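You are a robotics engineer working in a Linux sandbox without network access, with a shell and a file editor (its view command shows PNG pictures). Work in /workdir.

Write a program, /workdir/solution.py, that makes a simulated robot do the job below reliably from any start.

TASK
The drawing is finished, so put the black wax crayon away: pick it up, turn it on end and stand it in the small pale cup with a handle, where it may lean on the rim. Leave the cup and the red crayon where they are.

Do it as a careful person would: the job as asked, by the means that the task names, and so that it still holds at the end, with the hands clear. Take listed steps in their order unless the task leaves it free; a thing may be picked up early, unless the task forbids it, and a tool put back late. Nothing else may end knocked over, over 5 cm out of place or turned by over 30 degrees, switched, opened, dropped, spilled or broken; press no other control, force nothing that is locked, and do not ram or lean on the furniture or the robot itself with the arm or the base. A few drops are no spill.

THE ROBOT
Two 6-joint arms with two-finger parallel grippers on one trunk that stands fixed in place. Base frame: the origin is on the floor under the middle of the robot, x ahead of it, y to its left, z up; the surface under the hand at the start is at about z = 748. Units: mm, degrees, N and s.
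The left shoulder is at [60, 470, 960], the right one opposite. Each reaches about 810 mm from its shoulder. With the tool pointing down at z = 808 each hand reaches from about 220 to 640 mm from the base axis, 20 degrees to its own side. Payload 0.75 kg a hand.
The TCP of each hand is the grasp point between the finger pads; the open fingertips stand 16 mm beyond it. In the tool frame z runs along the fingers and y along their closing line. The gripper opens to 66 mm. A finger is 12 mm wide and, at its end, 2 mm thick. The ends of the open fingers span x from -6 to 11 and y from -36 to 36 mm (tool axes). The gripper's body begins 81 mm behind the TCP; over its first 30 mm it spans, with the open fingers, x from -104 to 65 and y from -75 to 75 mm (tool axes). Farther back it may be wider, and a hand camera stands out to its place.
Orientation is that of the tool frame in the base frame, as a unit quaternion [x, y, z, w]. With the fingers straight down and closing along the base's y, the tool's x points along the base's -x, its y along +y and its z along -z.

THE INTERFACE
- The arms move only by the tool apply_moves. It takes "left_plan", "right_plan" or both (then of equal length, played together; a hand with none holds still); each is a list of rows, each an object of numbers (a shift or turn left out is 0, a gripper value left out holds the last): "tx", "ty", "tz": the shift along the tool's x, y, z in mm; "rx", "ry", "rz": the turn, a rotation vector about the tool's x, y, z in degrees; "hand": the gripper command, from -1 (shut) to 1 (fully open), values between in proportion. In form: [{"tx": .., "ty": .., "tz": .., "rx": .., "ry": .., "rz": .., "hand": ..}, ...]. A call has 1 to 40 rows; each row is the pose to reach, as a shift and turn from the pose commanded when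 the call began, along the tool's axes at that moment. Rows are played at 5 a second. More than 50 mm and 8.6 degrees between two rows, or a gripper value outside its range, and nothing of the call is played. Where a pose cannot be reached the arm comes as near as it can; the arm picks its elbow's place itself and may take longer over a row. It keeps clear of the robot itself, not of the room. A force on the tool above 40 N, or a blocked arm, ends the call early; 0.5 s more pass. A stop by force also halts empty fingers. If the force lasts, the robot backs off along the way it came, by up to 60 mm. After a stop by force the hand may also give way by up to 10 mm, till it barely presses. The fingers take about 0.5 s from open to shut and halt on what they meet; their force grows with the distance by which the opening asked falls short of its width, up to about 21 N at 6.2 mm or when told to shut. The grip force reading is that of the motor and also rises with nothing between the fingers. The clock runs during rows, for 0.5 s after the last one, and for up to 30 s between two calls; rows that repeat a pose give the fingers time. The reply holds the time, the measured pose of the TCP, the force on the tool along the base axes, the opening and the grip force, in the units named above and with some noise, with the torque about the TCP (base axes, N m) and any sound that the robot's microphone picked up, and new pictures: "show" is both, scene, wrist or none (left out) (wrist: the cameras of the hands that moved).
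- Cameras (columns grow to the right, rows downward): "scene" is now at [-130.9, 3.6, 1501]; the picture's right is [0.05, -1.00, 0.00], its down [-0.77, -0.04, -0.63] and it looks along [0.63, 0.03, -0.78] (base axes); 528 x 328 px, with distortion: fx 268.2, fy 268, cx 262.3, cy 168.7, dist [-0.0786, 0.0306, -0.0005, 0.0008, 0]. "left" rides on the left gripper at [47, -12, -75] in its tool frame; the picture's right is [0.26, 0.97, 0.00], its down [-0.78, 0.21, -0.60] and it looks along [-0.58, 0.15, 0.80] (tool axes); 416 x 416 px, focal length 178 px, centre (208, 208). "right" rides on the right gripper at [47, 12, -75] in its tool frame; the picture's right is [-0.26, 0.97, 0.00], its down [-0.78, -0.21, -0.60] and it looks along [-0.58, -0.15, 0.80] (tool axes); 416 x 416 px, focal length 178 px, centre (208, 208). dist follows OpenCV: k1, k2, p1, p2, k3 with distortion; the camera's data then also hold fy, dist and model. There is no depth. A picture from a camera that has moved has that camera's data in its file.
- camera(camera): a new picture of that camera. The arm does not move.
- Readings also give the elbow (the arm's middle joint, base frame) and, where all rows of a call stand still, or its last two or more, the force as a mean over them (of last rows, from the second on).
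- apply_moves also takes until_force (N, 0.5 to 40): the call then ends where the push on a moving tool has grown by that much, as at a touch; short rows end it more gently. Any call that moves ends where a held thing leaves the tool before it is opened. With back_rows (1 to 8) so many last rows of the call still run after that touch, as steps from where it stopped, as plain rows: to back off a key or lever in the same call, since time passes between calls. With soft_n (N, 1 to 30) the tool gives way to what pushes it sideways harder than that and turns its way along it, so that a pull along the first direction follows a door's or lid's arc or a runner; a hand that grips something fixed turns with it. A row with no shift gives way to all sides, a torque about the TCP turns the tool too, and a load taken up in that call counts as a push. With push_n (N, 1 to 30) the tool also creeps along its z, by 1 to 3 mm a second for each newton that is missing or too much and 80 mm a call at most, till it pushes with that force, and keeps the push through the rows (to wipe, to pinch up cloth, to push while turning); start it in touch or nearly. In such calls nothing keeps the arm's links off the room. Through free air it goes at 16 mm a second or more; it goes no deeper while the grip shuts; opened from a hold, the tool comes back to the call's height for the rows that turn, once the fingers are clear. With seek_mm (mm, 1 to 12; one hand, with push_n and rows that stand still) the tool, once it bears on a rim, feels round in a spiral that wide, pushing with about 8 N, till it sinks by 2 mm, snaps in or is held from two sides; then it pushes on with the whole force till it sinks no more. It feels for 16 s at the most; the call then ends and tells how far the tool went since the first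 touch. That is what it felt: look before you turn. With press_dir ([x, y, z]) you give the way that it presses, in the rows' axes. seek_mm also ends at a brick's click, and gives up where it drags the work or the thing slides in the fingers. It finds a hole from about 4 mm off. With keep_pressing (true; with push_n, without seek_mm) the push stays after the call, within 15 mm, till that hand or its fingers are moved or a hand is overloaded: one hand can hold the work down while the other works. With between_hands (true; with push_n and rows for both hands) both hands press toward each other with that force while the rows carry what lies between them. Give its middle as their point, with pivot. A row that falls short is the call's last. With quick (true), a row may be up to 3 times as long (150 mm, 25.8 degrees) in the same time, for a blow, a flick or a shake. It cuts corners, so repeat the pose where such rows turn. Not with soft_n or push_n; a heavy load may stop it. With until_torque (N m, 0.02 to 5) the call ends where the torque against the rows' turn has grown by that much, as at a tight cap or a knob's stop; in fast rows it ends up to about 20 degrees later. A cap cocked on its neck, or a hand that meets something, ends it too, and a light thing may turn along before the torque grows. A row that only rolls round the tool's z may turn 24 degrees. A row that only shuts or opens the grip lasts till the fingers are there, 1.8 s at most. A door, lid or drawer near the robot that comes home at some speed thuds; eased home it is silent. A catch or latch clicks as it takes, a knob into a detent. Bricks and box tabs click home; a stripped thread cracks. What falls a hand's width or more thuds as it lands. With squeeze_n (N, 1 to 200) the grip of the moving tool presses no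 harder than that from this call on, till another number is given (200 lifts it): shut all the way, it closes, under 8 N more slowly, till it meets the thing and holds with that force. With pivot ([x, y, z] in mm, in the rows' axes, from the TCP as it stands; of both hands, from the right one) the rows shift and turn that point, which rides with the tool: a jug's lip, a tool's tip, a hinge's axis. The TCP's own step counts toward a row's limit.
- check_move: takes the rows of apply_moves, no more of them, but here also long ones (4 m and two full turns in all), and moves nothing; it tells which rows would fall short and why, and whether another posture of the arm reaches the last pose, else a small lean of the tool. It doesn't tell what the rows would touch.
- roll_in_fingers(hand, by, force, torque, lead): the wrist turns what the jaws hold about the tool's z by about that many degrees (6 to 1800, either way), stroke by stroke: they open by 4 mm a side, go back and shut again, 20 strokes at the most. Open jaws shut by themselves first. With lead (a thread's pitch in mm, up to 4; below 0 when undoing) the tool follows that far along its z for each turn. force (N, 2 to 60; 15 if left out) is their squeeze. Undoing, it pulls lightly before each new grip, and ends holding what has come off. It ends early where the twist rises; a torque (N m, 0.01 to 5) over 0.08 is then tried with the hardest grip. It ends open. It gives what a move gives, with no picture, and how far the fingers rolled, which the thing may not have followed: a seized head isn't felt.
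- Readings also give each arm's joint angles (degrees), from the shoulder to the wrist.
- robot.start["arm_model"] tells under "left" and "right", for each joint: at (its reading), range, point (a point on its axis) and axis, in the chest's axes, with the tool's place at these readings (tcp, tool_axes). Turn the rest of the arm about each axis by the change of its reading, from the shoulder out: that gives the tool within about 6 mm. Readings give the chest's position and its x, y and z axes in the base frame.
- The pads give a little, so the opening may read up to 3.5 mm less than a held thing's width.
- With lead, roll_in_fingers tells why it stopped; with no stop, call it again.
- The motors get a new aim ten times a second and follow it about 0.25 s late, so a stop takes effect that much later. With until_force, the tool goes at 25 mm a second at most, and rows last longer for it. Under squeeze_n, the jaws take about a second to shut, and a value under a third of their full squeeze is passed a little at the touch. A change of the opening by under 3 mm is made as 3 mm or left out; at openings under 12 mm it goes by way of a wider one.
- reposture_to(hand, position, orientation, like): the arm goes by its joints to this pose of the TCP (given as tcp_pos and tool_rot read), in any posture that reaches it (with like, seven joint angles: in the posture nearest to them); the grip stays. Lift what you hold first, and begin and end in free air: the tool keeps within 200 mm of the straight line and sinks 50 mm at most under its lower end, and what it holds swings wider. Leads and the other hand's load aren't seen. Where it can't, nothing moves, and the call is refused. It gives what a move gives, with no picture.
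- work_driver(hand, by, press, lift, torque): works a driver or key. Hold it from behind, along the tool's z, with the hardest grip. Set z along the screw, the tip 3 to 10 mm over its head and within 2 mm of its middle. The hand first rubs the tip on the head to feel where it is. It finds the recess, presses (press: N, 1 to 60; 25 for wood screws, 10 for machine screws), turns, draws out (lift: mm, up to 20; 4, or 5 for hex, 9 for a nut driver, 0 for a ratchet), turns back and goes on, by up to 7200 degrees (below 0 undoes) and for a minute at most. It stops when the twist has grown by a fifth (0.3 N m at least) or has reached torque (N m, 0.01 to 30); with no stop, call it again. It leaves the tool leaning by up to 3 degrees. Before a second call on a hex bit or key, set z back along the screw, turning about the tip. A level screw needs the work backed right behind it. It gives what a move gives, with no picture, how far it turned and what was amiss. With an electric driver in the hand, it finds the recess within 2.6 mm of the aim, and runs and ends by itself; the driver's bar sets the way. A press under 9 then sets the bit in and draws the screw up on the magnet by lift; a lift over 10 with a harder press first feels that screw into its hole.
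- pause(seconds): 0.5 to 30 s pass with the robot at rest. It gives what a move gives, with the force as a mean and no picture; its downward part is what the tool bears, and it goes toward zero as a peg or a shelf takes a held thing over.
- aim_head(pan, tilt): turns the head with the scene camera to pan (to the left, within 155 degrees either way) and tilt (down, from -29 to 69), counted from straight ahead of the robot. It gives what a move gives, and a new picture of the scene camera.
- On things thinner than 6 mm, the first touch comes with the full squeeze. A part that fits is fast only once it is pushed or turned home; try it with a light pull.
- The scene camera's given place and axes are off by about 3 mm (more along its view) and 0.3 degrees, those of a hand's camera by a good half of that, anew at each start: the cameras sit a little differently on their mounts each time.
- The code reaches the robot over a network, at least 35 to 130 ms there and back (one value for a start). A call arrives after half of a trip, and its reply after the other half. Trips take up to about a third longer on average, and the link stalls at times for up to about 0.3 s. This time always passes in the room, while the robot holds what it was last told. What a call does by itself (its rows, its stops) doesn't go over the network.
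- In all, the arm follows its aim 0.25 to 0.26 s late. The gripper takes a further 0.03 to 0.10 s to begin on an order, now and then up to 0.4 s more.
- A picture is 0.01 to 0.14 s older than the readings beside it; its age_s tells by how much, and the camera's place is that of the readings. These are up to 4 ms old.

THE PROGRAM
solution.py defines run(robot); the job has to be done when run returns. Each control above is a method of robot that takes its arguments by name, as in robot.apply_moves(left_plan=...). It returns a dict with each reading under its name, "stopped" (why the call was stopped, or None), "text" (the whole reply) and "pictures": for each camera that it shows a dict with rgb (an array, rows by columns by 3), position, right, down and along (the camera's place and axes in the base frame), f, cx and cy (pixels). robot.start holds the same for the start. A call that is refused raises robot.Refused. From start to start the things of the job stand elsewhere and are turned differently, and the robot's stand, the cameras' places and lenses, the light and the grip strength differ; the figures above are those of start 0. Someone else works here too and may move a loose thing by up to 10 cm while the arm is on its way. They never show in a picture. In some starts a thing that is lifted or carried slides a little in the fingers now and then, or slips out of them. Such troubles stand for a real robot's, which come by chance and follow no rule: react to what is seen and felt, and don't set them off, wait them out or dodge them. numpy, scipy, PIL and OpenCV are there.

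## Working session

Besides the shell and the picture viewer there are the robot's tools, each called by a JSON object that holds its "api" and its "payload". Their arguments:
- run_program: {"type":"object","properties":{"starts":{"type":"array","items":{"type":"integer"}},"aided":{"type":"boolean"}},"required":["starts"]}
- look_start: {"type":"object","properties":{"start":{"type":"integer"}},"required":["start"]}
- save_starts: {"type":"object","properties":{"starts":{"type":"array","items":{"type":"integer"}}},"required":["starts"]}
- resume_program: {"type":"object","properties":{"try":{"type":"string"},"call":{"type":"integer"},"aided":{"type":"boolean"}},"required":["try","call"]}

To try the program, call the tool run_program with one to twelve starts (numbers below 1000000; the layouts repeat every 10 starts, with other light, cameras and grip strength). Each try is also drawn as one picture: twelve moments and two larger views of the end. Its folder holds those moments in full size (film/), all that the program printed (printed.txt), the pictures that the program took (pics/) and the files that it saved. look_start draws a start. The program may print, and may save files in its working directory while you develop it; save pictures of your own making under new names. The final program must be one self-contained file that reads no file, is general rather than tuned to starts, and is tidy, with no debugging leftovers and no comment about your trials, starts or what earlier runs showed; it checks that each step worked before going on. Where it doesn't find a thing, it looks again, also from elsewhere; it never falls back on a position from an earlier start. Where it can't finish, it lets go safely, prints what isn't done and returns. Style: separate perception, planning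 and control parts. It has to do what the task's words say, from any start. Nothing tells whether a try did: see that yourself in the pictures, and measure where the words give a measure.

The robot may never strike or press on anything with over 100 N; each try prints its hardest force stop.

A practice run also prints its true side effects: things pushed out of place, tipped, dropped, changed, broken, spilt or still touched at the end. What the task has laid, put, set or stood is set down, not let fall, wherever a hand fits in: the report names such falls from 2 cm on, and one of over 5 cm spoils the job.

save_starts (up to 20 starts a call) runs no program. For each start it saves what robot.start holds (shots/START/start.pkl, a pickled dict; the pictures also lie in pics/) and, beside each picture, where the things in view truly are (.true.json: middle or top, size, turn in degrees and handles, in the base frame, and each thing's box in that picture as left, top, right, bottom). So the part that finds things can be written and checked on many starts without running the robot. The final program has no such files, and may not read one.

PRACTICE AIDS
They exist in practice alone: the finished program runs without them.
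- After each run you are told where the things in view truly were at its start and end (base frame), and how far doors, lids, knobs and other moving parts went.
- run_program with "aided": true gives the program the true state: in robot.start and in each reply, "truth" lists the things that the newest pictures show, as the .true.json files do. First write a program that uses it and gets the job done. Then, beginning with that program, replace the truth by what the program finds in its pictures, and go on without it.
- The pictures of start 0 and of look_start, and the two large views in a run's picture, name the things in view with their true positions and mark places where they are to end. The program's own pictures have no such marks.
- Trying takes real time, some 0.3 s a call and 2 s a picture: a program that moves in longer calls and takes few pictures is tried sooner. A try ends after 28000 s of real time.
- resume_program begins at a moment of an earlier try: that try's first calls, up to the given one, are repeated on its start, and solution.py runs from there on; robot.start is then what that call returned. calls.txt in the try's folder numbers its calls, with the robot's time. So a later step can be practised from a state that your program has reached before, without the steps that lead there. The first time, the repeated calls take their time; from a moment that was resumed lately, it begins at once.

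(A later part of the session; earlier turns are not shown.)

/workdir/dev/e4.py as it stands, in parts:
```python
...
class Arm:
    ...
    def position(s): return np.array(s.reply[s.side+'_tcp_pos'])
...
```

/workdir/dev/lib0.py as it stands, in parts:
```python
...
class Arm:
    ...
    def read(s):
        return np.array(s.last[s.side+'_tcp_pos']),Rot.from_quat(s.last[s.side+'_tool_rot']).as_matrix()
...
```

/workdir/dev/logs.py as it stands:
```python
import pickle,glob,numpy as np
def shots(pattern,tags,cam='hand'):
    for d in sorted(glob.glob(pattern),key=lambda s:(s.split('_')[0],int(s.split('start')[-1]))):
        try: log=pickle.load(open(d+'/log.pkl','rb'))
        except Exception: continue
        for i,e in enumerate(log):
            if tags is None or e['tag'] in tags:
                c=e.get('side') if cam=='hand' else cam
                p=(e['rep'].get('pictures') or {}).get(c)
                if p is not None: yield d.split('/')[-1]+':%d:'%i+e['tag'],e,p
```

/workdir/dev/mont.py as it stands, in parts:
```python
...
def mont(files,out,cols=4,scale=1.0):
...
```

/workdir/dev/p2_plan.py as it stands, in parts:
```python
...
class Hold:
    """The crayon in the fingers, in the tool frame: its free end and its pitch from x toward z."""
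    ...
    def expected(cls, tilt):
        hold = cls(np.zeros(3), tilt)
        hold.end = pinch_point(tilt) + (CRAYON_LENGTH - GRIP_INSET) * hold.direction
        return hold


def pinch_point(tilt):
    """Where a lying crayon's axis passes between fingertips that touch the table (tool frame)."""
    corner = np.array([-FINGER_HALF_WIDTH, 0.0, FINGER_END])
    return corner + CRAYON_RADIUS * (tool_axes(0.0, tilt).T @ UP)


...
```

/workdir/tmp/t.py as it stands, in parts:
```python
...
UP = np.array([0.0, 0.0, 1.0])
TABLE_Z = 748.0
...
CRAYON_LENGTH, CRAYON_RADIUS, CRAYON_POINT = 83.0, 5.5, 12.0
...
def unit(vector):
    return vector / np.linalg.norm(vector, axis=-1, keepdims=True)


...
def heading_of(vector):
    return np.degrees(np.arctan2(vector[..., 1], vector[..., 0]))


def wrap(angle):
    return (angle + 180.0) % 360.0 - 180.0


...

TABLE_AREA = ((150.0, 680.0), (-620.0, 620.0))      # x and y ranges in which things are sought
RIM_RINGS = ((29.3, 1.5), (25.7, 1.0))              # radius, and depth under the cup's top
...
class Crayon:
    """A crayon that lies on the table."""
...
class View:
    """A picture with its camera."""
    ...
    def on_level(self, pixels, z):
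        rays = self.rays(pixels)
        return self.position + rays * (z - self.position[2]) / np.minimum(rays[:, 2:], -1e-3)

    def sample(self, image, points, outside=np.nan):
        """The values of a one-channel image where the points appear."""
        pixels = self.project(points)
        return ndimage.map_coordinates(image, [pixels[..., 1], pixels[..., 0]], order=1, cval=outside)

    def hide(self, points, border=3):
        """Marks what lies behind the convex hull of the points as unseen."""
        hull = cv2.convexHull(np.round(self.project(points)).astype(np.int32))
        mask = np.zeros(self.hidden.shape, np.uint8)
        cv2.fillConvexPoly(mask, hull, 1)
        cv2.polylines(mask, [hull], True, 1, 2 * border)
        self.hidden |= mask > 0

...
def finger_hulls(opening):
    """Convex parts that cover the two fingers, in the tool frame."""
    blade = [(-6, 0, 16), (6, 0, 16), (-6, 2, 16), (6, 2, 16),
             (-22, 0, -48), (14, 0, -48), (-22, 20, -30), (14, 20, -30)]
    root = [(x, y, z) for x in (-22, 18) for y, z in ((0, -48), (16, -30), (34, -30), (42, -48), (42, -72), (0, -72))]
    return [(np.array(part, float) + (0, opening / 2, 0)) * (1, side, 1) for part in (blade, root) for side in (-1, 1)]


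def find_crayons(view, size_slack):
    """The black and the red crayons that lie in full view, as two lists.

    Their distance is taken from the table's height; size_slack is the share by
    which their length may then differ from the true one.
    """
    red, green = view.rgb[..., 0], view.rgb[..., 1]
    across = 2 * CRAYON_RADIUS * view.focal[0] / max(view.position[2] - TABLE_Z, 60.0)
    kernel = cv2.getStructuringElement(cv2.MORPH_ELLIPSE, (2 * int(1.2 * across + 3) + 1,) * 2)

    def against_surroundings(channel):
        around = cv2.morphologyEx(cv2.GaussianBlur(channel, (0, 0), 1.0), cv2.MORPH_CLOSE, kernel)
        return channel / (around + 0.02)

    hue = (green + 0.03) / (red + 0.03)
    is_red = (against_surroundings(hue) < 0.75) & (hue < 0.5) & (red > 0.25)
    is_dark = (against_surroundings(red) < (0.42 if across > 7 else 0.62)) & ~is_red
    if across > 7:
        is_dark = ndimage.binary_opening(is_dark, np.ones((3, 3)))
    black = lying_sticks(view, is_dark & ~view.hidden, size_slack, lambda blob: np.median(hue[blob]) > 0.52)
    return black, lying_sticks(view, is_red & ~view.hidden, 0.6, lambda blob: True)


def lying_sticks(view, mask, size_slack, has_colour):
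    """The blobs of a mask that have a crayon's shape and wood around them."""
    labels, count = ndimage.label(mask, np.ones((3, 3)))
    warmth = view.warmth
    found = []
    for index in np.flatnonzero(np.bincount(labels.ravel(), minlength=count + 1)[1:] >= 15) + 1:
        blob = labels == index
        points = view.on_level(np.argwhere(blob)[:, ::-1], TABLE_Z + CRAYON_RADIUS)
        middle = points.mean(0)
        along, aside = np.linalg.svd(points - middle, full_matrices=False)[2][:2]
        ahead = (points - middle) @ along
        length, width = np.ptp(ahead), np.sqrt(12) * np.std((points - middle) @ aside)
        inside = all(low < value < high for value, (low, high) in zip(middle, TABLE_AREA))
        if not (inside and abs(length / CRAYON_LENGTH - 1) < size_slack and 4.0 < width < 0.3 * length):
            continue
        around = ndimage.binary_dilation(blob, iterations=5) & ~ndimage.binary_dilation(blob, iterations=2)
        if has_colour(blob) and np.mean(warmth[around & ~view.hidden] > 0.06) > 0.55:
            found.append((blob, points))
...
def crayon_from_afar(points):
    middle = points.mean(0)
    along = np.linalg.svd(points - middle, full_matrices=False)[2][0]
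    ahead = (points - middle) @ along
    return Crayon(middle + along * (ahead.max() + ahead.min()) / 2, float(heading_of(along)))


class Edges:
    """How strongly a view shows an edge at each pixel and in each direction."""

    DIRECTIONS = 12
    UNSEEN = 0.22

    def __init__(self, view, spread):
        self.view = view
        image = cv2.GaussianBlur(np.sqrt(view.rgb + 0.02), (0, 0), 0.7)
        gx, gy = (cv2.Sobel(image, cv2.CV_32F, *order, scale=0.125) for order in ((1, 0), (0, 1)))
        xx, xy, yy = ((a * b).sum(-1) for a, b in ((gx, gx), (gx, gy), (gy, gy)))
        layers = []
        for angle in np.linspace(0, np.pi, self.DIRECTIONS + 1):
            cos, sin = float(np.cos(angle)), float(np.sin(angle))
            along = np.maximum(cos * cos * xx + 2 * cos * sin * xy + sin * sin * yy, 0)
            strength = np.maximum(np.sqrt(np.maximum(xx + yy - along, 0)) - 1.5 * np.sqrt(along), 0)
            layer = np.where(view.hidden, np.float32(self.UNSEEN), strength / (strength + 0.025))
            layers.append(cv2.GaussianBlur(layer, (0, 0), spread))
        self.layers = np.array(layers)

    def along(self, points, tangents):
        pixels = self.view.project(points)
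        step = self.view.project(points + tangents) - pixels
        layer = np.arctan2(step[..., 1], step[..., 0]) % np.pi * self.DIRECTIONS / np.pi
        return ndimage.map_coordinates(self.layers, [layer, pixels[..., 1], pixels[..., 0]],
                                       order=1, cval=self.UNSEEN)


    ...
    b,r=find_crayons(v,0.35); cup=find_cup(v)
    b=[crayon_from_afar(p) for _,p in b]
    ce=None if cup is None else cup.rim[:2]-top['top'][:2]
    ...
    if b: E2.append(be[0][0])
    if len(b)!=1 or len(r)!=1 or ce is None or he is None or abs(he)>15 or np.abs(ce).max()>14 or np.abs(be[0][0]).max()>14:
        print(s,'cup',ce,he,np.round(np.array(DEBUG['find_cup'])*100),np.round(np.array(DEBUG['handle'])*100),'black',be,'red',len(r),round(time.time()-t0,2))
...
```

View /workdir/tmp/m.png

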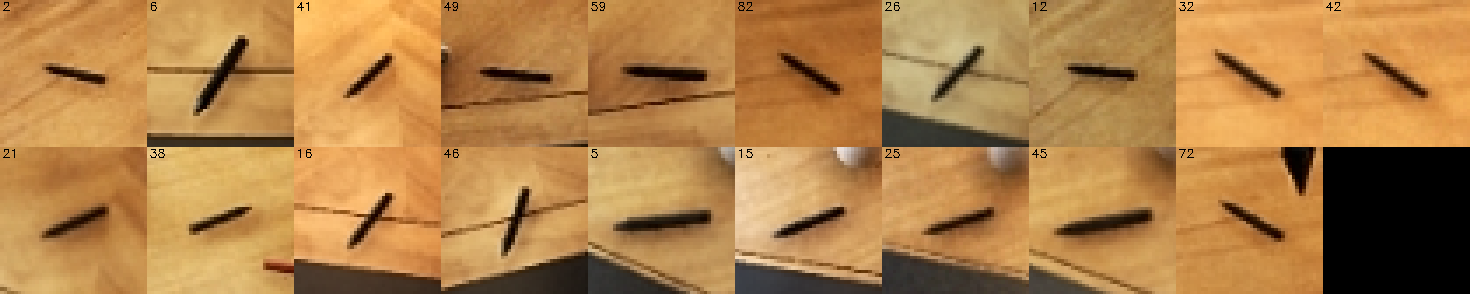

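```bash
cd /workdir; python3 - <<'E'
s=open('dev/p1_see.py').read()
a=s.index('def find_crayons'); b=s.index('class Edges')
s=s[:a]+'''def find_crayons(view, size_slack):
    """The black and the red crayons that lie in full view, as two lists.

    Their distance is taken from the table's height; size_slack is the share by
    which a black one's length may then differ from the true one.
    """
    across = 2 * CRAYON_RADIUS * view.focal[0] / max(view.position[2] - TABLE_Z, 60.0)
    smooth = cv2.GaussianBlur(view.rgb, (0, 0), max(0.7, across / 12))
    red, green = smooth[..., 0], smooth[..., 1]
    kernel = np.ones((2 * int(1.2 * across + 3) + 1,) * 2, np.uint8)

    def against_surroundings(channel):
        return channel / (cv2.morphologyEx(channel, cv2.MORPH_CLOSE, kernel) + 0.01)

    wood = (view.warmth > 0.07) & (red > 0.25)
    wood_level = np.median(red[wood]) if wood.any() else 1.0
    hue = (green + 0.03) / (red + 0.03)
    is_red = (against_surroundings(hue) < 0.75) & (hue < 0.5) & (red > 0.45 * wood_level)
    is_dark = (against_surroundings(red) < (0.45 if across > 7 else 0.55)) | (red < 0.3 * wood_level)
    if across > 7:
        is_dark = ndimage.binary_opening(is_dark, np.ones((3, 3)))
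    is_black = red - green < 0.22 * wood_level
    return (lying_sticks(view, is_dark, is_black, wood, size_slack),
            lying_sticks(view, is_red, ~is_black, wood, 0.6))


def lying_sticks(view, mask, colour, wood, size_slack):
    """The blobs of a mask with a crayon's shape, that colour and wood around them, as points on the table."""
    labels, _ = ndimage.label(mask & ~view.hidden, np.ones((3, 3)))
    sizes = np.bincount(labels.ravel())
    unseen = ndimage.binary_dilation(view.hidden, border_value=1)
    found = []
    for index in np.flatnonzero((sizes >= 15) & (sizes < 8000)):
        blob = labels == index
        points = view.on_level(np.argwhere(blob)[:, ::-1], TABLE_Z + CRAYON_RADIUS)
        middle, along, ahead = long_axis(points)
        length, width = np.ptp(ahead), np.sqrt(12) * np.std((points - middle) @ np.cross(UP, along))
        inside = all(low < value < high for value, (low, high) in zip(middle, TABLE_AREA))
        if not (inside and abs(length / CRAYON_LENGTH - 1) < size_slack and 4.0 < width < 0.3 * length):
            continue
        around = ndimage.binary_dilation(blob, iterations=5) & ~ndimage.binary_dilation(blob, iterations=2)
        if not unseen[blob].any() and colour[blob].mean() > 0.6 and wood[around & ~unseen].mean() > 0.7:
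            found.append(points)
    return found


def long_axis(points):
    """The points' middle, their main direction, and their places along it."""
    middle = points.mean(0)
    along = np.linalg.svd(points - middle, full_matrices=False)[2][0]
    return middle, along, (points - middle) @ along


def crayon_at(points, eye):
    """The crayon that covers these points of the table, and its apparent length."""
    middle, along, ahead = long_axis(points)
    aside = (points - middle) @ np.cross(UP, along)
    ends = np.array([ahead.min(), ahead.max()])
    widths = [np.ptp(aside[np.abs(ahead - end) < 0.08 * np.ptp(ahead)]) for end in ends]
    blunt = int(np.argmax(widths))
    ray = middle + ends[blunt] * along - eye
    ends[blunt] -= np.sign(ends[blunt]) * min(CRAYON_RADIUS * abs(ray @ along / ray[2]), 4.0)
    return Crayon(middle + ends.mean() * along, float(heading_of(along))), np.ptp(ends)


def crayon_close_by(view):
    """The black crayon under a hand's camera, with its distance taken from its length, or None."""
    sticks = find_crayons(view, 0.25)[0]
    if not sticks:
        return None
    crayon, length = min((crayon_at(points, view.position) for points in sticks),
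                         key=lambda found: abs(found[1] - CRAYON_LENGTH))
    length += 1.5 * (view.position[2] - TABLE_Z) / view.focal[0]    # what blur takes off the point
    return replace(crayon, centre=view.position + (crayon.centre - view.position) * CRAYON_LENGTH / length)


def stick_profile(view, start, direction, distances):
    """The brightness along a line in space, and on the darker side of a crayon lying on that line."""
    red = cv2.GaussianBlur(view.rgb[..., 0], (0, 0), 0.6)
    points = start + distances[:, None] * direction
    aside = unit(np.cross(direction, start - view.position))

    def darkest(offsets):
        return np.min([view.sample(red, points + offset * aside) for offset in offsets], 0)

    return darkest((-2.0, -1.0, 0.0, 1.0, 2.0)), darkest((-10.0, 10.0))


def free_length(view, pinch, direction):
    """How far a held crayon is seen to stand out from the pinch, or None."""
    distances = np.arange(18.0, CRAYON_LENGTH + 10.0, 0.5)
    on, beside = stick_profile(view, pinch, direction, distances)
    black = np.quantile(on[:40], 0.4)
    contrast = np.nan_to_num(beside - black)
    present = np.nan_to_num(1.0 - 2.0 * np.clip((on - black) / np.maximum(contrast, 0.05), 0, 1))
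    evidence = np.cumsum(present * np.clip(contrast / 0.15, 0, 1))
    last = int(np.argmax(evidence))
    ends_in_view = evidence[last] - evidence[last:].min() > 2.0
    return distances[last] if black < 0.35 and evidence[last] > 8.0 and ends_in_view else None


'''+s[b:]
s=s.replace("TABLE_AREA = ((150.0, 680.0), (-620.0, 620.0)) ","TABLE_AREA = ((150.0, 625.0), (-560.0, 560.0)) ")
open('dev/p1_see.py','w').write(s)
t=open('dev/t_scene.py').read().replace("[crayon_from_afar(p) for _,p in b]","[crayon_at(p,v.position)[0] for p in b]").replace(" or he is None or abs(he)>15"," or (he is not None and abs(he)>15)")
open('dev/t_scene.py','w').write(t)
E
cat dev/p0_head.py dev/p1_see.py dev/t_scene.py > tmp/t.py; python3 tmp/t.py
cat > dev/t_hand.py <<'E'
import sys,time; sys.path.insert(0,'dev')
from logs import *; from mont import mont
np.set_printoptions(precision=1,suppress=True,linewidth=200)
def handview(e,p):
    v=View(p); s=e['side']; r=e['rep']; P=np.array(r[s+'_tcp_pos']); R=Rotation.from_quat(r[s+'_tool_rot']).as_matrix()
    for h in finger_hulls(r[s+'_opening']): v.hide(P+h@R.T)
    return v,P,R
def draw(v):
    im=(v.rgb[:,:,::-1]*255).astype(np.uint8).copy()
    cs,_=cv2.findContours(v.hidden.astype(np.uint8),cv2.RETR_LIST,cv2.CHAIN_APPROX_NONE); cv2.drawContours(im,cs,-1,(255,255,0),1)
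    return im
E
cat > dev/t_hand1.py <<'E'
ims=[]
for n,e,p in shots('runs/004_*',['look','near','nearer','touch','lift','survey','over']):
    v,P,R=handview(e,p)
    if e['tag'] in ('lift','survey','over'):
        tilt=e['cmd'][4] if e['tag']=='lift' else tilt
        h=Hold.expected(tilt); print('L',free_length(v,P+R@pinch_point(tilt),R@h.direction),end=' ')
    else:
        c=crayon_close_by(v)
        t=[t for t in e['rep']['truth'] if t['name']=='wax crayon' and abs(t['yaw']+170)>1]
        if e['tag']=='look': print('\n',n[9:].split(':')[0],end=' ')
        print(None if c is None or not t else np.r_[c.centre-t[0]['centre'],wrap(2*(c.heading-t[0]['yaw']+90))/2].round().astype(int),end=' ')
    if n.startswith(('004_start2:','004_start6:')) and e['tag'] in ('look','touch','lift'): ims.append(draw(v))
mont(ims,'tmp/m.png',3)
E
cat dev/p0_head.py dev/p1_see.py dev/p2_plan.py dev/t_hand.py dev/t_hand1.py > tmp/t.py; python3 tmp/t.py
```

```text
7 cup [ 1. -7.] -2 [43. 27.] [32.  2.] black [(array([  -1.1, -332.5]), -37), (array([-3.3, -0.3]), 0)] red 1 0.31
14 cup [-1.  6.] -5 [46. 33.] [24.  1.] black [(array([237.5, 171.5]), 70), (array([240.4, 300.9]), 69), (array([-2.5,  6.7]), 0)] red 1 0.33
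18 cup [-1. -5.] 4 [44. 37.] [21.  1.] black [(array([-8.6, -3.2]), -2)] red 0 0.31
35 cup [7. 6.] 1 [51. 41.] [35.  2.] black [(array([ 303.8, -128.3]), -43), (array([5.2, 5.1]), 1)] red 1 0.44
54 cup [2. 0.] -5 [50. 33.] [47.  2.] black [(array([219. , 136.8]), 68), (array([-0.5, -2.2]), 1)] red 1 0.46
62 cup [ 191. -305.] -52 [31. 31.] [8. 3.] black [(array([-4.7, -1.1]), 0)] red 1 0.31
64 cup [3. 1.] -5 [53. 31.] [42.  1.] black [(array([222.9, 158.9]), 69), (array([225.5, 285.6]), 69), (array([-0.9, -1.1]), 1)] red 1 0.28
72 cup [ 204. -469.] 148 [32. 30.] [12.  4.] black [(array([-11.9,  -5.7]), -2)] red 1 0.29
[  7.4 -13.3] [35.6 71.1] [14.2 -0.9] [62.7 57.9]
[29.2 30.9 31.5 35.1 37.6 38.4 38.7 39.1] [36.6 36.7 36.9 36.9 37.8 37.9 39.5 40.6]

 1 [-1 -4 -1  2] [ 0 -4  0  1] [ 0 -4  0  2] [ 0 -4  1  2] L 66.5 L 66.5 L 67.0 
 2 [ 1 -3  2 -2] [ 3  0  3 -1] [ 3  1  3 -1] [ 4  1  4 -1] L 70.0 L 70.0 L 84.0 
 3 [-5  6 16  2] [ 0  3 17  2] [ 2  2 18  3] [ 1  3 20  3] L 80.0 L 79.5 L 79.0 
 4 [-2 11 -3 -3] [-2  8 -4 -2] [-1  6 -4 -3] [-3  5 -1 -2] L 70.0 L 69.5 L 70.0 
 5 [-8 -3  1  1] [-6 -2 -1  2] [-6 -2 -1  2] [-6 -2 -1  1] L 67.5 L 68.0 L 68.0 
 6 [-3  3 -2 -2] [-2  1 -2 -3] None None L None L 67.5 L 67.5 
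 7 [-2  5 -9 -3] [-2  3 -7 -3] [-2  3 -6 -3] [-2  3 -6 -3] L 69.0 L 67.0 L 68.0 
 8 [ 1 -6 -1 -2] [-1 -7  0 -2] [-1 -7  1 -2] [-1 -7  2 -3] L 54.0 
 8 [ 1 -6 -2 -2] [-1 -7  1 -2] [-1 -7  1 -2] None L 70.5 L 70.0 L 69.5 
 9 [ 0 -7 -9 -3] None 
 10 [ -1  -7 -11  -4] None 
 10 None None None None L 70.0 L 66.0 L 66.5 
 11 [-2 -3 -3  2] [-1 -3  0  2] [-1 -3  1  2] [-1 -3  1  2] L 68.5 L 66.5 L 67.0 
 12 [ 1 -2  0 -2] None 
 12 [ 1 -2 -2 -1] [ 2  0 -2 -1] [ 2  1  0 -1] [ 3  2  0 -1] L 68.5 L 64.0 L 65.0 
```

View /workdir/tmp/m.png

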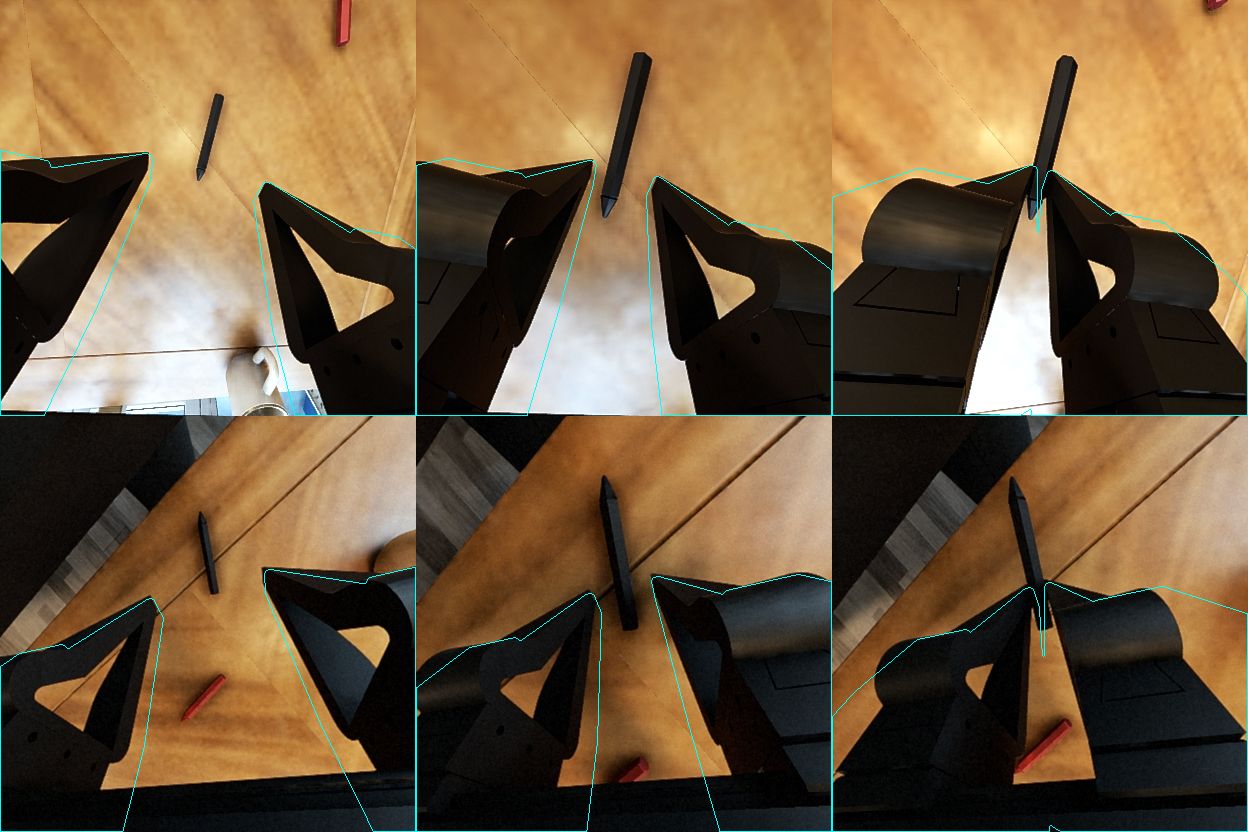

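```bash
cd /workdir; ls; ls dev runs; cat dev/p0_head.py; cat dev/p1_see.py
```

```text
dev
pics
runs
shots
solution.py
start0
tmp
dev:
e1.py
e2.py
e3.py
e4.py
lib0.py
logs.py
mont.py
p0_head.py
p1_see.py
p2_plan.py
stub.py
t_hand.py
t_hand1.py
t_plan.py
t_scene.py

runs:
002_start0
003_start0
003_start2
003_start4
004_start1
004_start10
004_start11
004_start12
004_start2
004_start3
004_start4
004_start5
004_start6
004_start7
004_start8
004_start9
005_start0
006_start0
"""Stand the black wax crayon in the espresso cup.

The crayon is pinched near one end with the hand leaning, turned on end by
swinging the hand over, and lowered into the cup under the hand's camera.
Units are mm and degrees, in the base frame unless stated otherwise.
"""
from dataclasses import dataclass, replace

import cv2
import numpy as np
from scipy import ndimage, optimize
from scipy.spatial.transform import Rotation

UP = np.array([0.0, 0.0, 1.0])
TABLE_Z = 748.0
DECK_FRONT_X, DECK_TOP_Z = 175.0, 835.0     # the plate that carries the arms

CRAYON_LENGTH, CRAYON_RADIUS, CRAYON_POINT = 83.0, 5.5, 12.0
CUP_HEIGHT, CUP_RADIUS, CUP_FLOOR, CUP_HANDLE_REACH = 58.0, 30.0, 7.0, 66.0

FULL_OPENING = 66.0
FINGER_END = 16.0                           # beyond the TCP
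FINGER_HALF_WIDTH = 6.0


def unit(vector):
    return vector / np.linalg.norm(vector, axis=-1, keepdims=True)


def level(heading):
    """The level unit vector that points along a heading."""
    angle = np.radians(heading)
    return np.stack([np.cos(angle), np.sin(angle), np.zeros_like(angle)], -1)


def heading_of(vector):
    return np.degrees(np.arctan2(vector[..., 1], vector[..., 0]))


def wrap(angle):
    return (angle + 180.0) % 360.0 - 180.0


# ---------------------------------------------------------------- perception

TABLE_AREA = ((150.0, 625.0), (-560.0, 560.0))      # x and y ranges in which things are sought
RIM_RINGS = ((29.3, 1.5), (25.7, 1.0))              # radius, and depth under the cup's top
CUP_FOOT_ROUNDING = 12.0
HANDLE_LINE = ((42, 11), (50, 10), (57, 14), (60, 22), (57, 31), (50, 38))   # likewise


@dataclass
class Crayon:
    """A crayon that lies on the table."""
    centre: np.ndarray
    heading: float

    @property
    def ends(self):
        half = level(self.heading) * CRAYON_LENGTH / 2
        return self.centre - half, self.centre + half

    def is_near(self, other, distance, angle):
        turn = wrap(2 * (self.heading - other.heading)) / 2
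        return np.linalg.norm(self.centre - other.centre) < distance and abs(turn) < angle


@dataclass
class Cup:
    """The middle of the cup's top, its axis, and its handle's heading where that is known."""
    rim: np.ndarray
    axis: np.ndarray
    handle: float = None


@dataclass
class Layout:
    cup: Cup
    crayon: Crayon
    others: list


class View:
    """A picture with its camera."""

    def __init__(self, picture):
        self.rgb = np.asarray(picture["rgb"], np.float32) / 255.0
        self.position = np.asarray(picture["position"], float)
        self.axes = np.array([picture["right"], picture["down"], picture["along"]], float)
        self.focal = np.array([picture["f"], picture.get("fy", picture["f"])], float)
        self.centre = np.array([picture["cx"], picture["cy"]], float) - 0.5
        self.dist = np.asarray(picture.get("dist", np.zeros(5)), float)
        self.hidden = np.zeros(self.rgb.shape[:2], bool)

    def project(self, points):
        seen = (points - self.position) @ self.axes.T
        flat = np.clip(seen[..., :2] / np.maximum(seen[..., 2:], 1.0), -20.0, 20.0)
        if self.dist.any():
            k1, k2, p1, p2, k3 = self.dist
            x, y = flat[..., 0], flat[..., 1]
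            r2 = np.minimum(x * x + y * y, 2.0)
            gain = 1 + r2 * (k1 + r2 * (k2 + r2 * k3))
            flat = np.stack([x * gain + 2 * p1 * x * y + p2 * (r2 + 2 * x * x),
                             y * gain + 2 * p2 * x * y + p1 * (r2 + 2 * y * y)], -1)
        return flat * self.focal + self.centre

    def rays(self, pixels):
        flat = (np.reshape(pixels, (-1, 1, 2)) - self.centre) / self.focal
        flat = cv2.undistortPoints(flat, np.eye(3), self.dist)[:, 0]
        return np.c_[flat, np.ones(len(flat))] @ self.axes

    def on_level(self, pixels, z):
        rays = self.rays(pixels)
        return self.position + rays * (z - self.position[2]) / np.minimum(rays[:, 2:], -1e-3)

    def sample(self, image, points, outside=np.nan):
        """The values of a one-channel image where the points appear."""
        pixels = self.project(points)
        return ndimage.map_coordinates(image, [pixels[..., 1], pixels[..., 0]], order=1, cval=outside)

    def hide(self, points, border=3):
        """Marks what lies behind the convex hull of the points as unseen."""
        hull = cv2.convexHull(np.round(self.project(points)).astype(np.int32))
        mask = np.zeros(self.hidden.shape, np.uint8)
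        cv2.fillConvexPoly(mask, hull, 1)
        cv2.polylines(mask, [hull], True, 1, 2 * border)
        self.hidden |= mask > 0

    @property
    def warmth(self):
        """How orange each pixel is: high on the wood, low on the cup."""
        red, blue = self.rgb[..., 0], self.rgb[..., 2]
        return (red - blue) / (red + blue + 0.08)


def finger_hulls(opening):
    """Convex parts that cover the two fingers, in the tool frame."""
    blade = [(-6, 0, 16), (6, 0, 16), (-6, 2, 16), (6, 2, 16),
             (-22, 0, -48), (14, 0, -48), (-22, 20, -30), (14, 20, -30)]
    root = [(x, y, z) for x in (-22, 18) for y, z in ((0, -48), (16, -30), (34, -30), (42, -48), (42, -72), (0, -72))]
    return [(np.array(part, float) + (0, opening / 2, 0)) * (1, side, 1) for part in (blade, root) for side in (-1, 1)]


def find_crayons(view, size_slack):
    """The black and the red crayons that lie in full view, as two lists.

    Their distance is taken from the table's height; size_slack is the share by
    which a black one's length may then differ from the true one.
    """
    across = 2 * CRAYON_RADIUS * view.focal[0] / max(view.position[2] - TABLE_Z, 60.0)
    smooth = cv2.GaussianBlur(view.rgb, (0, 0), max(0.7, across / 12))
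    red, green = smooth[..., 0], smooth[..., 1]
    kernel = np.ones((2 * int(1.2 * across + 3) + 1,) * 2, np.uint8)

    def against_surroundings(channel):
        return channel / (cv2.morphologyEx(channel, cv2.MORPH_CLOSE, kernel) + 0.01)

    wood = (view.warmth > 0.07) & (red > 0.25)
    wood_level = np.median(red[wood]) if wood.any() else 1.0
    hue = (green + 0.03) / (red + 0.03)
    is_red = (against_surroundings(hue) < 0.75) & (hue < 0.5) & (red > 0.45 * wood_level)
    is_dark = (against_surroundings(red) < (0.45 if across > 7 else 0.55)) | (red < 0.3 * wood_level)
    if across > 7:
        is_dark = ndimage.binary_opening(is_dark, np.ones((3, 3)))
    is_black = red - green < 0.22 * wood_level
    return (lying_sticks(view, is_dark, is_black, wood, size_slack),
            lying_sticks(view, is_red, ~is_black, wood, 0.6))


def lying_sticks(view, mask, colour, wood, size_slack):
    """The blobs of a mask with a crayon's shape, that colour and wood around them, as points on the table."""
    labels, _ = ndimage.label(mask & ~view.hidden, np.ones((3, 3)))
    sizes = np.bincount(labels.ravel())
    unseen = ndimage.binary_dilation(view.hidden, border_value=1)
    found = []
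    for index in np.flatnonzero((sizes >= 15) & (sizes < 8000)):
        blob = labels == index
        points = view.on_level(np.argwhere(blob)[:, ::-1], TABLE_Z + CRAYON_RADIUS)
        middle, along, ahead = long_axis(points)
        length, width = np.ptp(ahead), np.sqrt(12) * np.std((points - middle) @ np.cross(UP, along))
        inside = all(low < value < high for value, (low, high) in zip(middle, TABLE_AREA))
        if not (inside and abs(length / CRAYON_LENGTH - 1) < size_slack and 4.0 < width < 0.3 * length):
            continue
        around = ndimage.binary_dilation(blob, iterations=5) & ~ndimage.binary_dilation(blob, iterations=2)
        if not unseen[blob].any() and colour[blob].mean() > 0.6 and wood[around & ~unseen].mean() > 0.7:
            found.append(points)
    return found


def long_axis(points):
    """The points' middle, their main direction, and their places along it."""
    middle = points.mean(0)
    along = np.linalg.svd(points - middle, full_matrices=False)[2][0]
    return middle, along, (points - middle) @ along


def crayon_at(points, eye):
    """The crayon that covers these points of the table, and its apparent length."""
    middle, along, ahead = long_axis(points)
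    aside = (points - middle) @ np.cross(UP, along)
    ends = np.array([ahead.min(), ahead.max()])
    widths = [np.ptp(aside[np.abs(ahead - end) < 0.08 * np.ptp(ahead)]) for end in ends]
    blunt = int(np.argmax(widths))
    ray = middle + ends[blunt] * along - eye
    ends[blunt] -= np.sign(ends[blunt]) * min(CRAYON_RADIUS * abs(ray @ along / ray[2]), 4.0)
    return Crayon(middle + ends.mean() * along, float(heading_of(along))), np.ptp(ends)


def crayon_close_by(view):
    """The black crayon under a hand's camera, with its distance taken from its length, or None."""
    sticks = find_crayons(view, 0.25)[0]
    if not sticks:
        return None
    crayon, length = min((crayon_at(points, view.position) for points in sticks),
                         key=lambda found: abs(found[1] - CRAYON_LENGTH))
    length += 1.5 * (view.position[2] - TABLE_Z) / view.focal[0]    # what blur takes off the point
    return replace(crayon, centre=view.position + (crayon.centre - view.position) * CRAYON_LENGTH / length)


def stick_profile(view, start, direction, distances):
    """The brightness along a line in space, and on the darker side of a crayon lying on that line."""
    red = cv2.GaussianBlur(view.rgb[..., 0], (0, 0), 0.6)
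    points = start + distances[:, None] * direction
    aside = unit(np.cross(direction, start - view.position))

    def darkest(offsets):
        return np.min([view.sample(red, points + offset * aside) for offset in offsets], 0)

    return darkest((-2.0, -1.0, 0.0, 1.0, 2.0)), darkest((-10.0, 10.0))


def free_length(view, pinch, direction):
    """How far a held crayon is seen to stand out from the pinch, or None."""
    distances = np.arange(18.0, CRAYON_LENGTH + 10.0, 0.5)
    on, beside = stick_profile(view, pinch, direction, distances)
    black = np.quantile(on[:40], 0.4)
    contrast = np.nan_to_num(beside - black)
    present = np.nan_to_num(1.0 - 2.0 * np.clip((on - black) / np.maximum(contrast, 0.05), 0, 1))
    evidence = np.cumsum(present * np.clip(contrast / 0.15, 0, 1))
    last = int(np.argmax(evidence))
    ends_in_view = evidence[last] - evidence[last:].min() > 2.0
    return distances[last] if black < 0.35 and evidence[last] > 8.0 and ends_in_view else None


class Edges:
    """How strongly a view shows an edge at each pixel and in each direction."""

    DIRECTIONS = 12
    UNSEEN = 0.22

    def __init__(self, view, spread):
        self.view = view
        image = cv2.GaussianBlur(np.sqrt(view.rgb + 0.02), (0, 0), 0.7)
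        gx, gy = (cv2.Sobel(image, cv2.CV_32F, *order, scale=0.125) for order in ((1, 0), (0, 1)))
        xx, xy, yy = ((a * b).sum(-1) for a, b in ((gx, gx), (gx, gy), (gy, gy)))
        layers = []
        for angle in np.linspace(0, np.pi, self.DIRECTIONS + 1):
            cos, sin = float(np.cos(angle)), float(np.sin(angle))
            along = np.maximum(cos * cos * xx + 2 * cos * sin * xy + sin * sin * yy, 0)
            strength = np.maximum(np.sqrt(np.maximum(xx + yy - along, 0)) - 1.5 * np.sqrt(along), 0)
            layer = np.where(view.hidden, np.float32(self.UNSEEN), strength / (strength + 0.025))
            layers.append(cv2.GaussianBlur(layer, (0, 0), spread))
        self.layers = np.array(layers)

    def along(self, points, tangents):
        pixels = self.view.project(points)
        step = self.view.project(points + tangents) - pixels
        layer = np.arctan2(step[..., 1], step[..., 0]) % np.pi * self.DIRECTIONS / np.pi
        return ndimage.map_coordinates(self.layers, [layer, pixels[..., 1], pixels[..., 0]],
                                       order=1, cval=self.UNSEEN)


def cup_contours(rims, axis, eye, count):
    """Points and tangents on the rim's two rings (first) and on the outline of each cup."""
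    to_eye = eye - rims
    flat = to_eye - np.outer(to_eye @ axis, axis)
    near = unit(flat)[:, None]
    aside = np.cross(axis, near)
    rims = rims[:, None]

    def spokes(angles):
        cos, sin = np.cos(angles)[..., None], np.sin(angles)[..., None]
        return cos * near + sin * aside, cos * aside - sin * near

    outward, round_about = spokes(np.linspace(0, 2 * np.pi, count, endpoint=False)[None])
    points = [rims + radius * outward - depth * axis for radius, depth in RIM_RINGS]
    tangents = [round_about] * len(RIM_RINGS)

    flank = np.arccos(np.minimum(CUP_RADIUS / np.linalg.norm(flat, axis=1), 1.0))[:, None]
    depths = np.linspace(8.0, CUP_HEIGHT - CUP_FOOT_ROUNDING, count // 4)[:, None]
    for side in (-1, 1):
        points.append(rims + CUP_RADIUS * spokes(side * flank)[0] - depths * axis)
        tangents.append(np.broadcast_to(axis, points[-1].shape))

    outward, round_about = spokes(flank * np.linspace(-0.85, 0.85, count // 3))
    core = rims + (CUP_RADIUS - CUP_FOOT_ROUNDING) * outward - (CUP_HEIGHT - CUP_FOOT_ROUNDING) * axis
    points.append(core + CUP_FOOT_ROUNDING * unit(np.cross(round_about, eye - core)))
    tangents.append(round_about)
    return np.concatenate(points, 1), np.concatenate(tangents, 1)


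def cup_fit(edges, rims, axis, count):
    return edges.along(*cup_contours(rims, axis, edges.view.position, count)).mean(1)


def best_apart(points, scores, distance, count):
    """The best points, each at least that distance from the better ones."""
    chosen = []
    scores = scores.copy()
    while len(chosen) < count and np.isfinite(scores).any():
        chosen.append(points[np.argmax(scores)])
        scores[np.linalg.norm(points - chosen[-1], axis=1) < distance] = -np.inf
    return chosen


def grid(*ranges):
    return np.stack(np.meshgrid(*ranges, indexing="ij"), -1).reshape(-1, len(ranges))


def find_cup(view):
    """The cup anywhere on the table, seen from afar: a pale thing with its outline, or None."""
    warmth, edges = view.warmth, Edges(view, 0.6)
    circle = level(np.arange(0.0, 360.0, 30.0))
    mouth = np.r_[16 * circle[::2], 8 * circle[1::4]]
    wood = 62 * circle - 40 * UP

    def score(rims):
        inside = view.sample(warmth, rims[:, None] + mouth, 1.0).mean(1)
        around = np.quantile(view.sample(warmth, rims[:, None] + wood, 0.0), 0.55, axis=1)
        lit = view.sample(view.rgb[..., 1], rims[:, None] + 27 * circle, 0.0).mean(1)
        paleness = np.clip((around - inside) / np.maximum(around, 0.15), 0.0, 0.4) / 0.4 * (lit > 0.22)
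        scores = np.zeros(len(rims))
        likely = paleness > 0.2
        scores[likely] = paleness[likely] * cup_fit(edges, rims[likely], UP, 24)
        return scores

    rims = grid(*(np.arange(low + 30, high - 30, 5.0) for low, high in TABLE_AREA), [TABLE_Z + CUP_HEIGHT])
    nearby = grid(np.arange(-4.0, 5.0), np.arange(-4.0, 5.0), [0.0])
    rims = np.concatenate([rim + nearby for rim in best_apart(rims, score(rims), 15.0, 6)])
    scores = score(rims)
    DEBUG['find_cup'] = (scores.max(), np.max(scores[np.linalg.norm(rims - rims[np.argmax(scores)], axis=1) > 40], initial=0))
    if scores.max() < 0.25:
        return None
    rim = rims[np.argmax(scores)]
    return Cup(rim, UP, handle_heading(view, rim))


def handle_heading(view, rim):
    """Where a pale arc stands out from the wood beside the cup, or None."""
    headings = np.arange(0.0, 360.0, 5.0)

    def arcs(image, turn):
        return np.stack([view.sample(image, rim + radius * level(headings + turn) - depth * UP, 0.0)
                         for radius, depth in HANDLE_LINE[1:-1]], 1).mean(1)

    blue = view.rgb[..., 2] - 0.4 * view.rgb[..., 0]
    contrast = arcs(blue, 0.0) - np.maximum(arcs(blue, -16.0), arcs(blue, 16.0))
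    best = np.argmax(contrast)
    rival = contrast[np.abs(wrap(headings - headings[best])) > 30].max()
    DEBUG['handle'] = (contrast[best], rival)
    return headings[best] if contrast[best] > 0.03 + 1.5 * max(rival, 0.0) else None


def track_cup(view, guess, reach):
    """The cup within reach of a guess, seen from close by, or None."""
    toward = unit(guess.rim - view.position)
    distance = np.linalg.norm(guess.rim - view.position)
    aside = unit(np.cross(toward, UP))
    step = 2.5 * distance / view.focal[0]
    sideways = np.arange(-reach, reach + step, step)
    offsets = grid(sideways, sideways, np.linspace(-0.6, 0.6, 2 * int(reach / 10) + 3) * reach)
    rims = guess.rim + offsets @ np.array([aside, np.cross(aside, toward), toward])
    coarse, fine = Edges(view, 2.0), Edges(view, 0.8)

    def cup_at(values):
        return values[:3], unit(guess.axis + np.r_[values[3:], 0.0] / 40.0)

    def misfit(values, edges):
        rim, axis = cup_at(values)
        strayed = np.sum(np.square((rim - guess.rim) / reach)) + np.sum(np.square((axis - UP) / 0.1))
        return 0.006 * strayed - cup_fit(edges, rim[None], axis, 48)[0]

    fits = []
    for rim in best_apart(rims, cup_fit(coarse, rims, guess.axis, 16), 6.0, 5):
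        values = np.r_[rim, 0.0, 0.0]
        for edges, size in ((coarse, 3.0), (fine, 1.5)):
            simplex = values + np.r_[np.zeros((1, 5)), size * np.eye(5)]
            fit = optimize.minimize(misfit, values, (edges,), "Nelder-Mead",
                                    options=dict(initial_simplex=simplex, xatol=0.15, fatol=1e-3))
            values = fit.x
        fits.append(fit)
    rim, axis = cup_at(min(fits, key=lambda fit: fit.fun).x)

    points, tangents = (part[0, :96] for part in cup_contours(rim[None], axis, view.position, 48))
    seen = view.sample(view.hidden.astype(np.float32), points, 1.0) < 0.5
    support = fine.along(points, tangents)[seen]
    DEBUG['track'] = (seen.mean(), support.mean() if seen.any() else 0, np.quantile(support, 0.25) if seen.any() else 0, sorted(-f.fun for f in fits)[::-1])
    if seen.mean() < 0.3 or support.mean() < 0.3:
        return None
    return replace(guess, rim=rim, axis=axis)


DEBUG = {}
```

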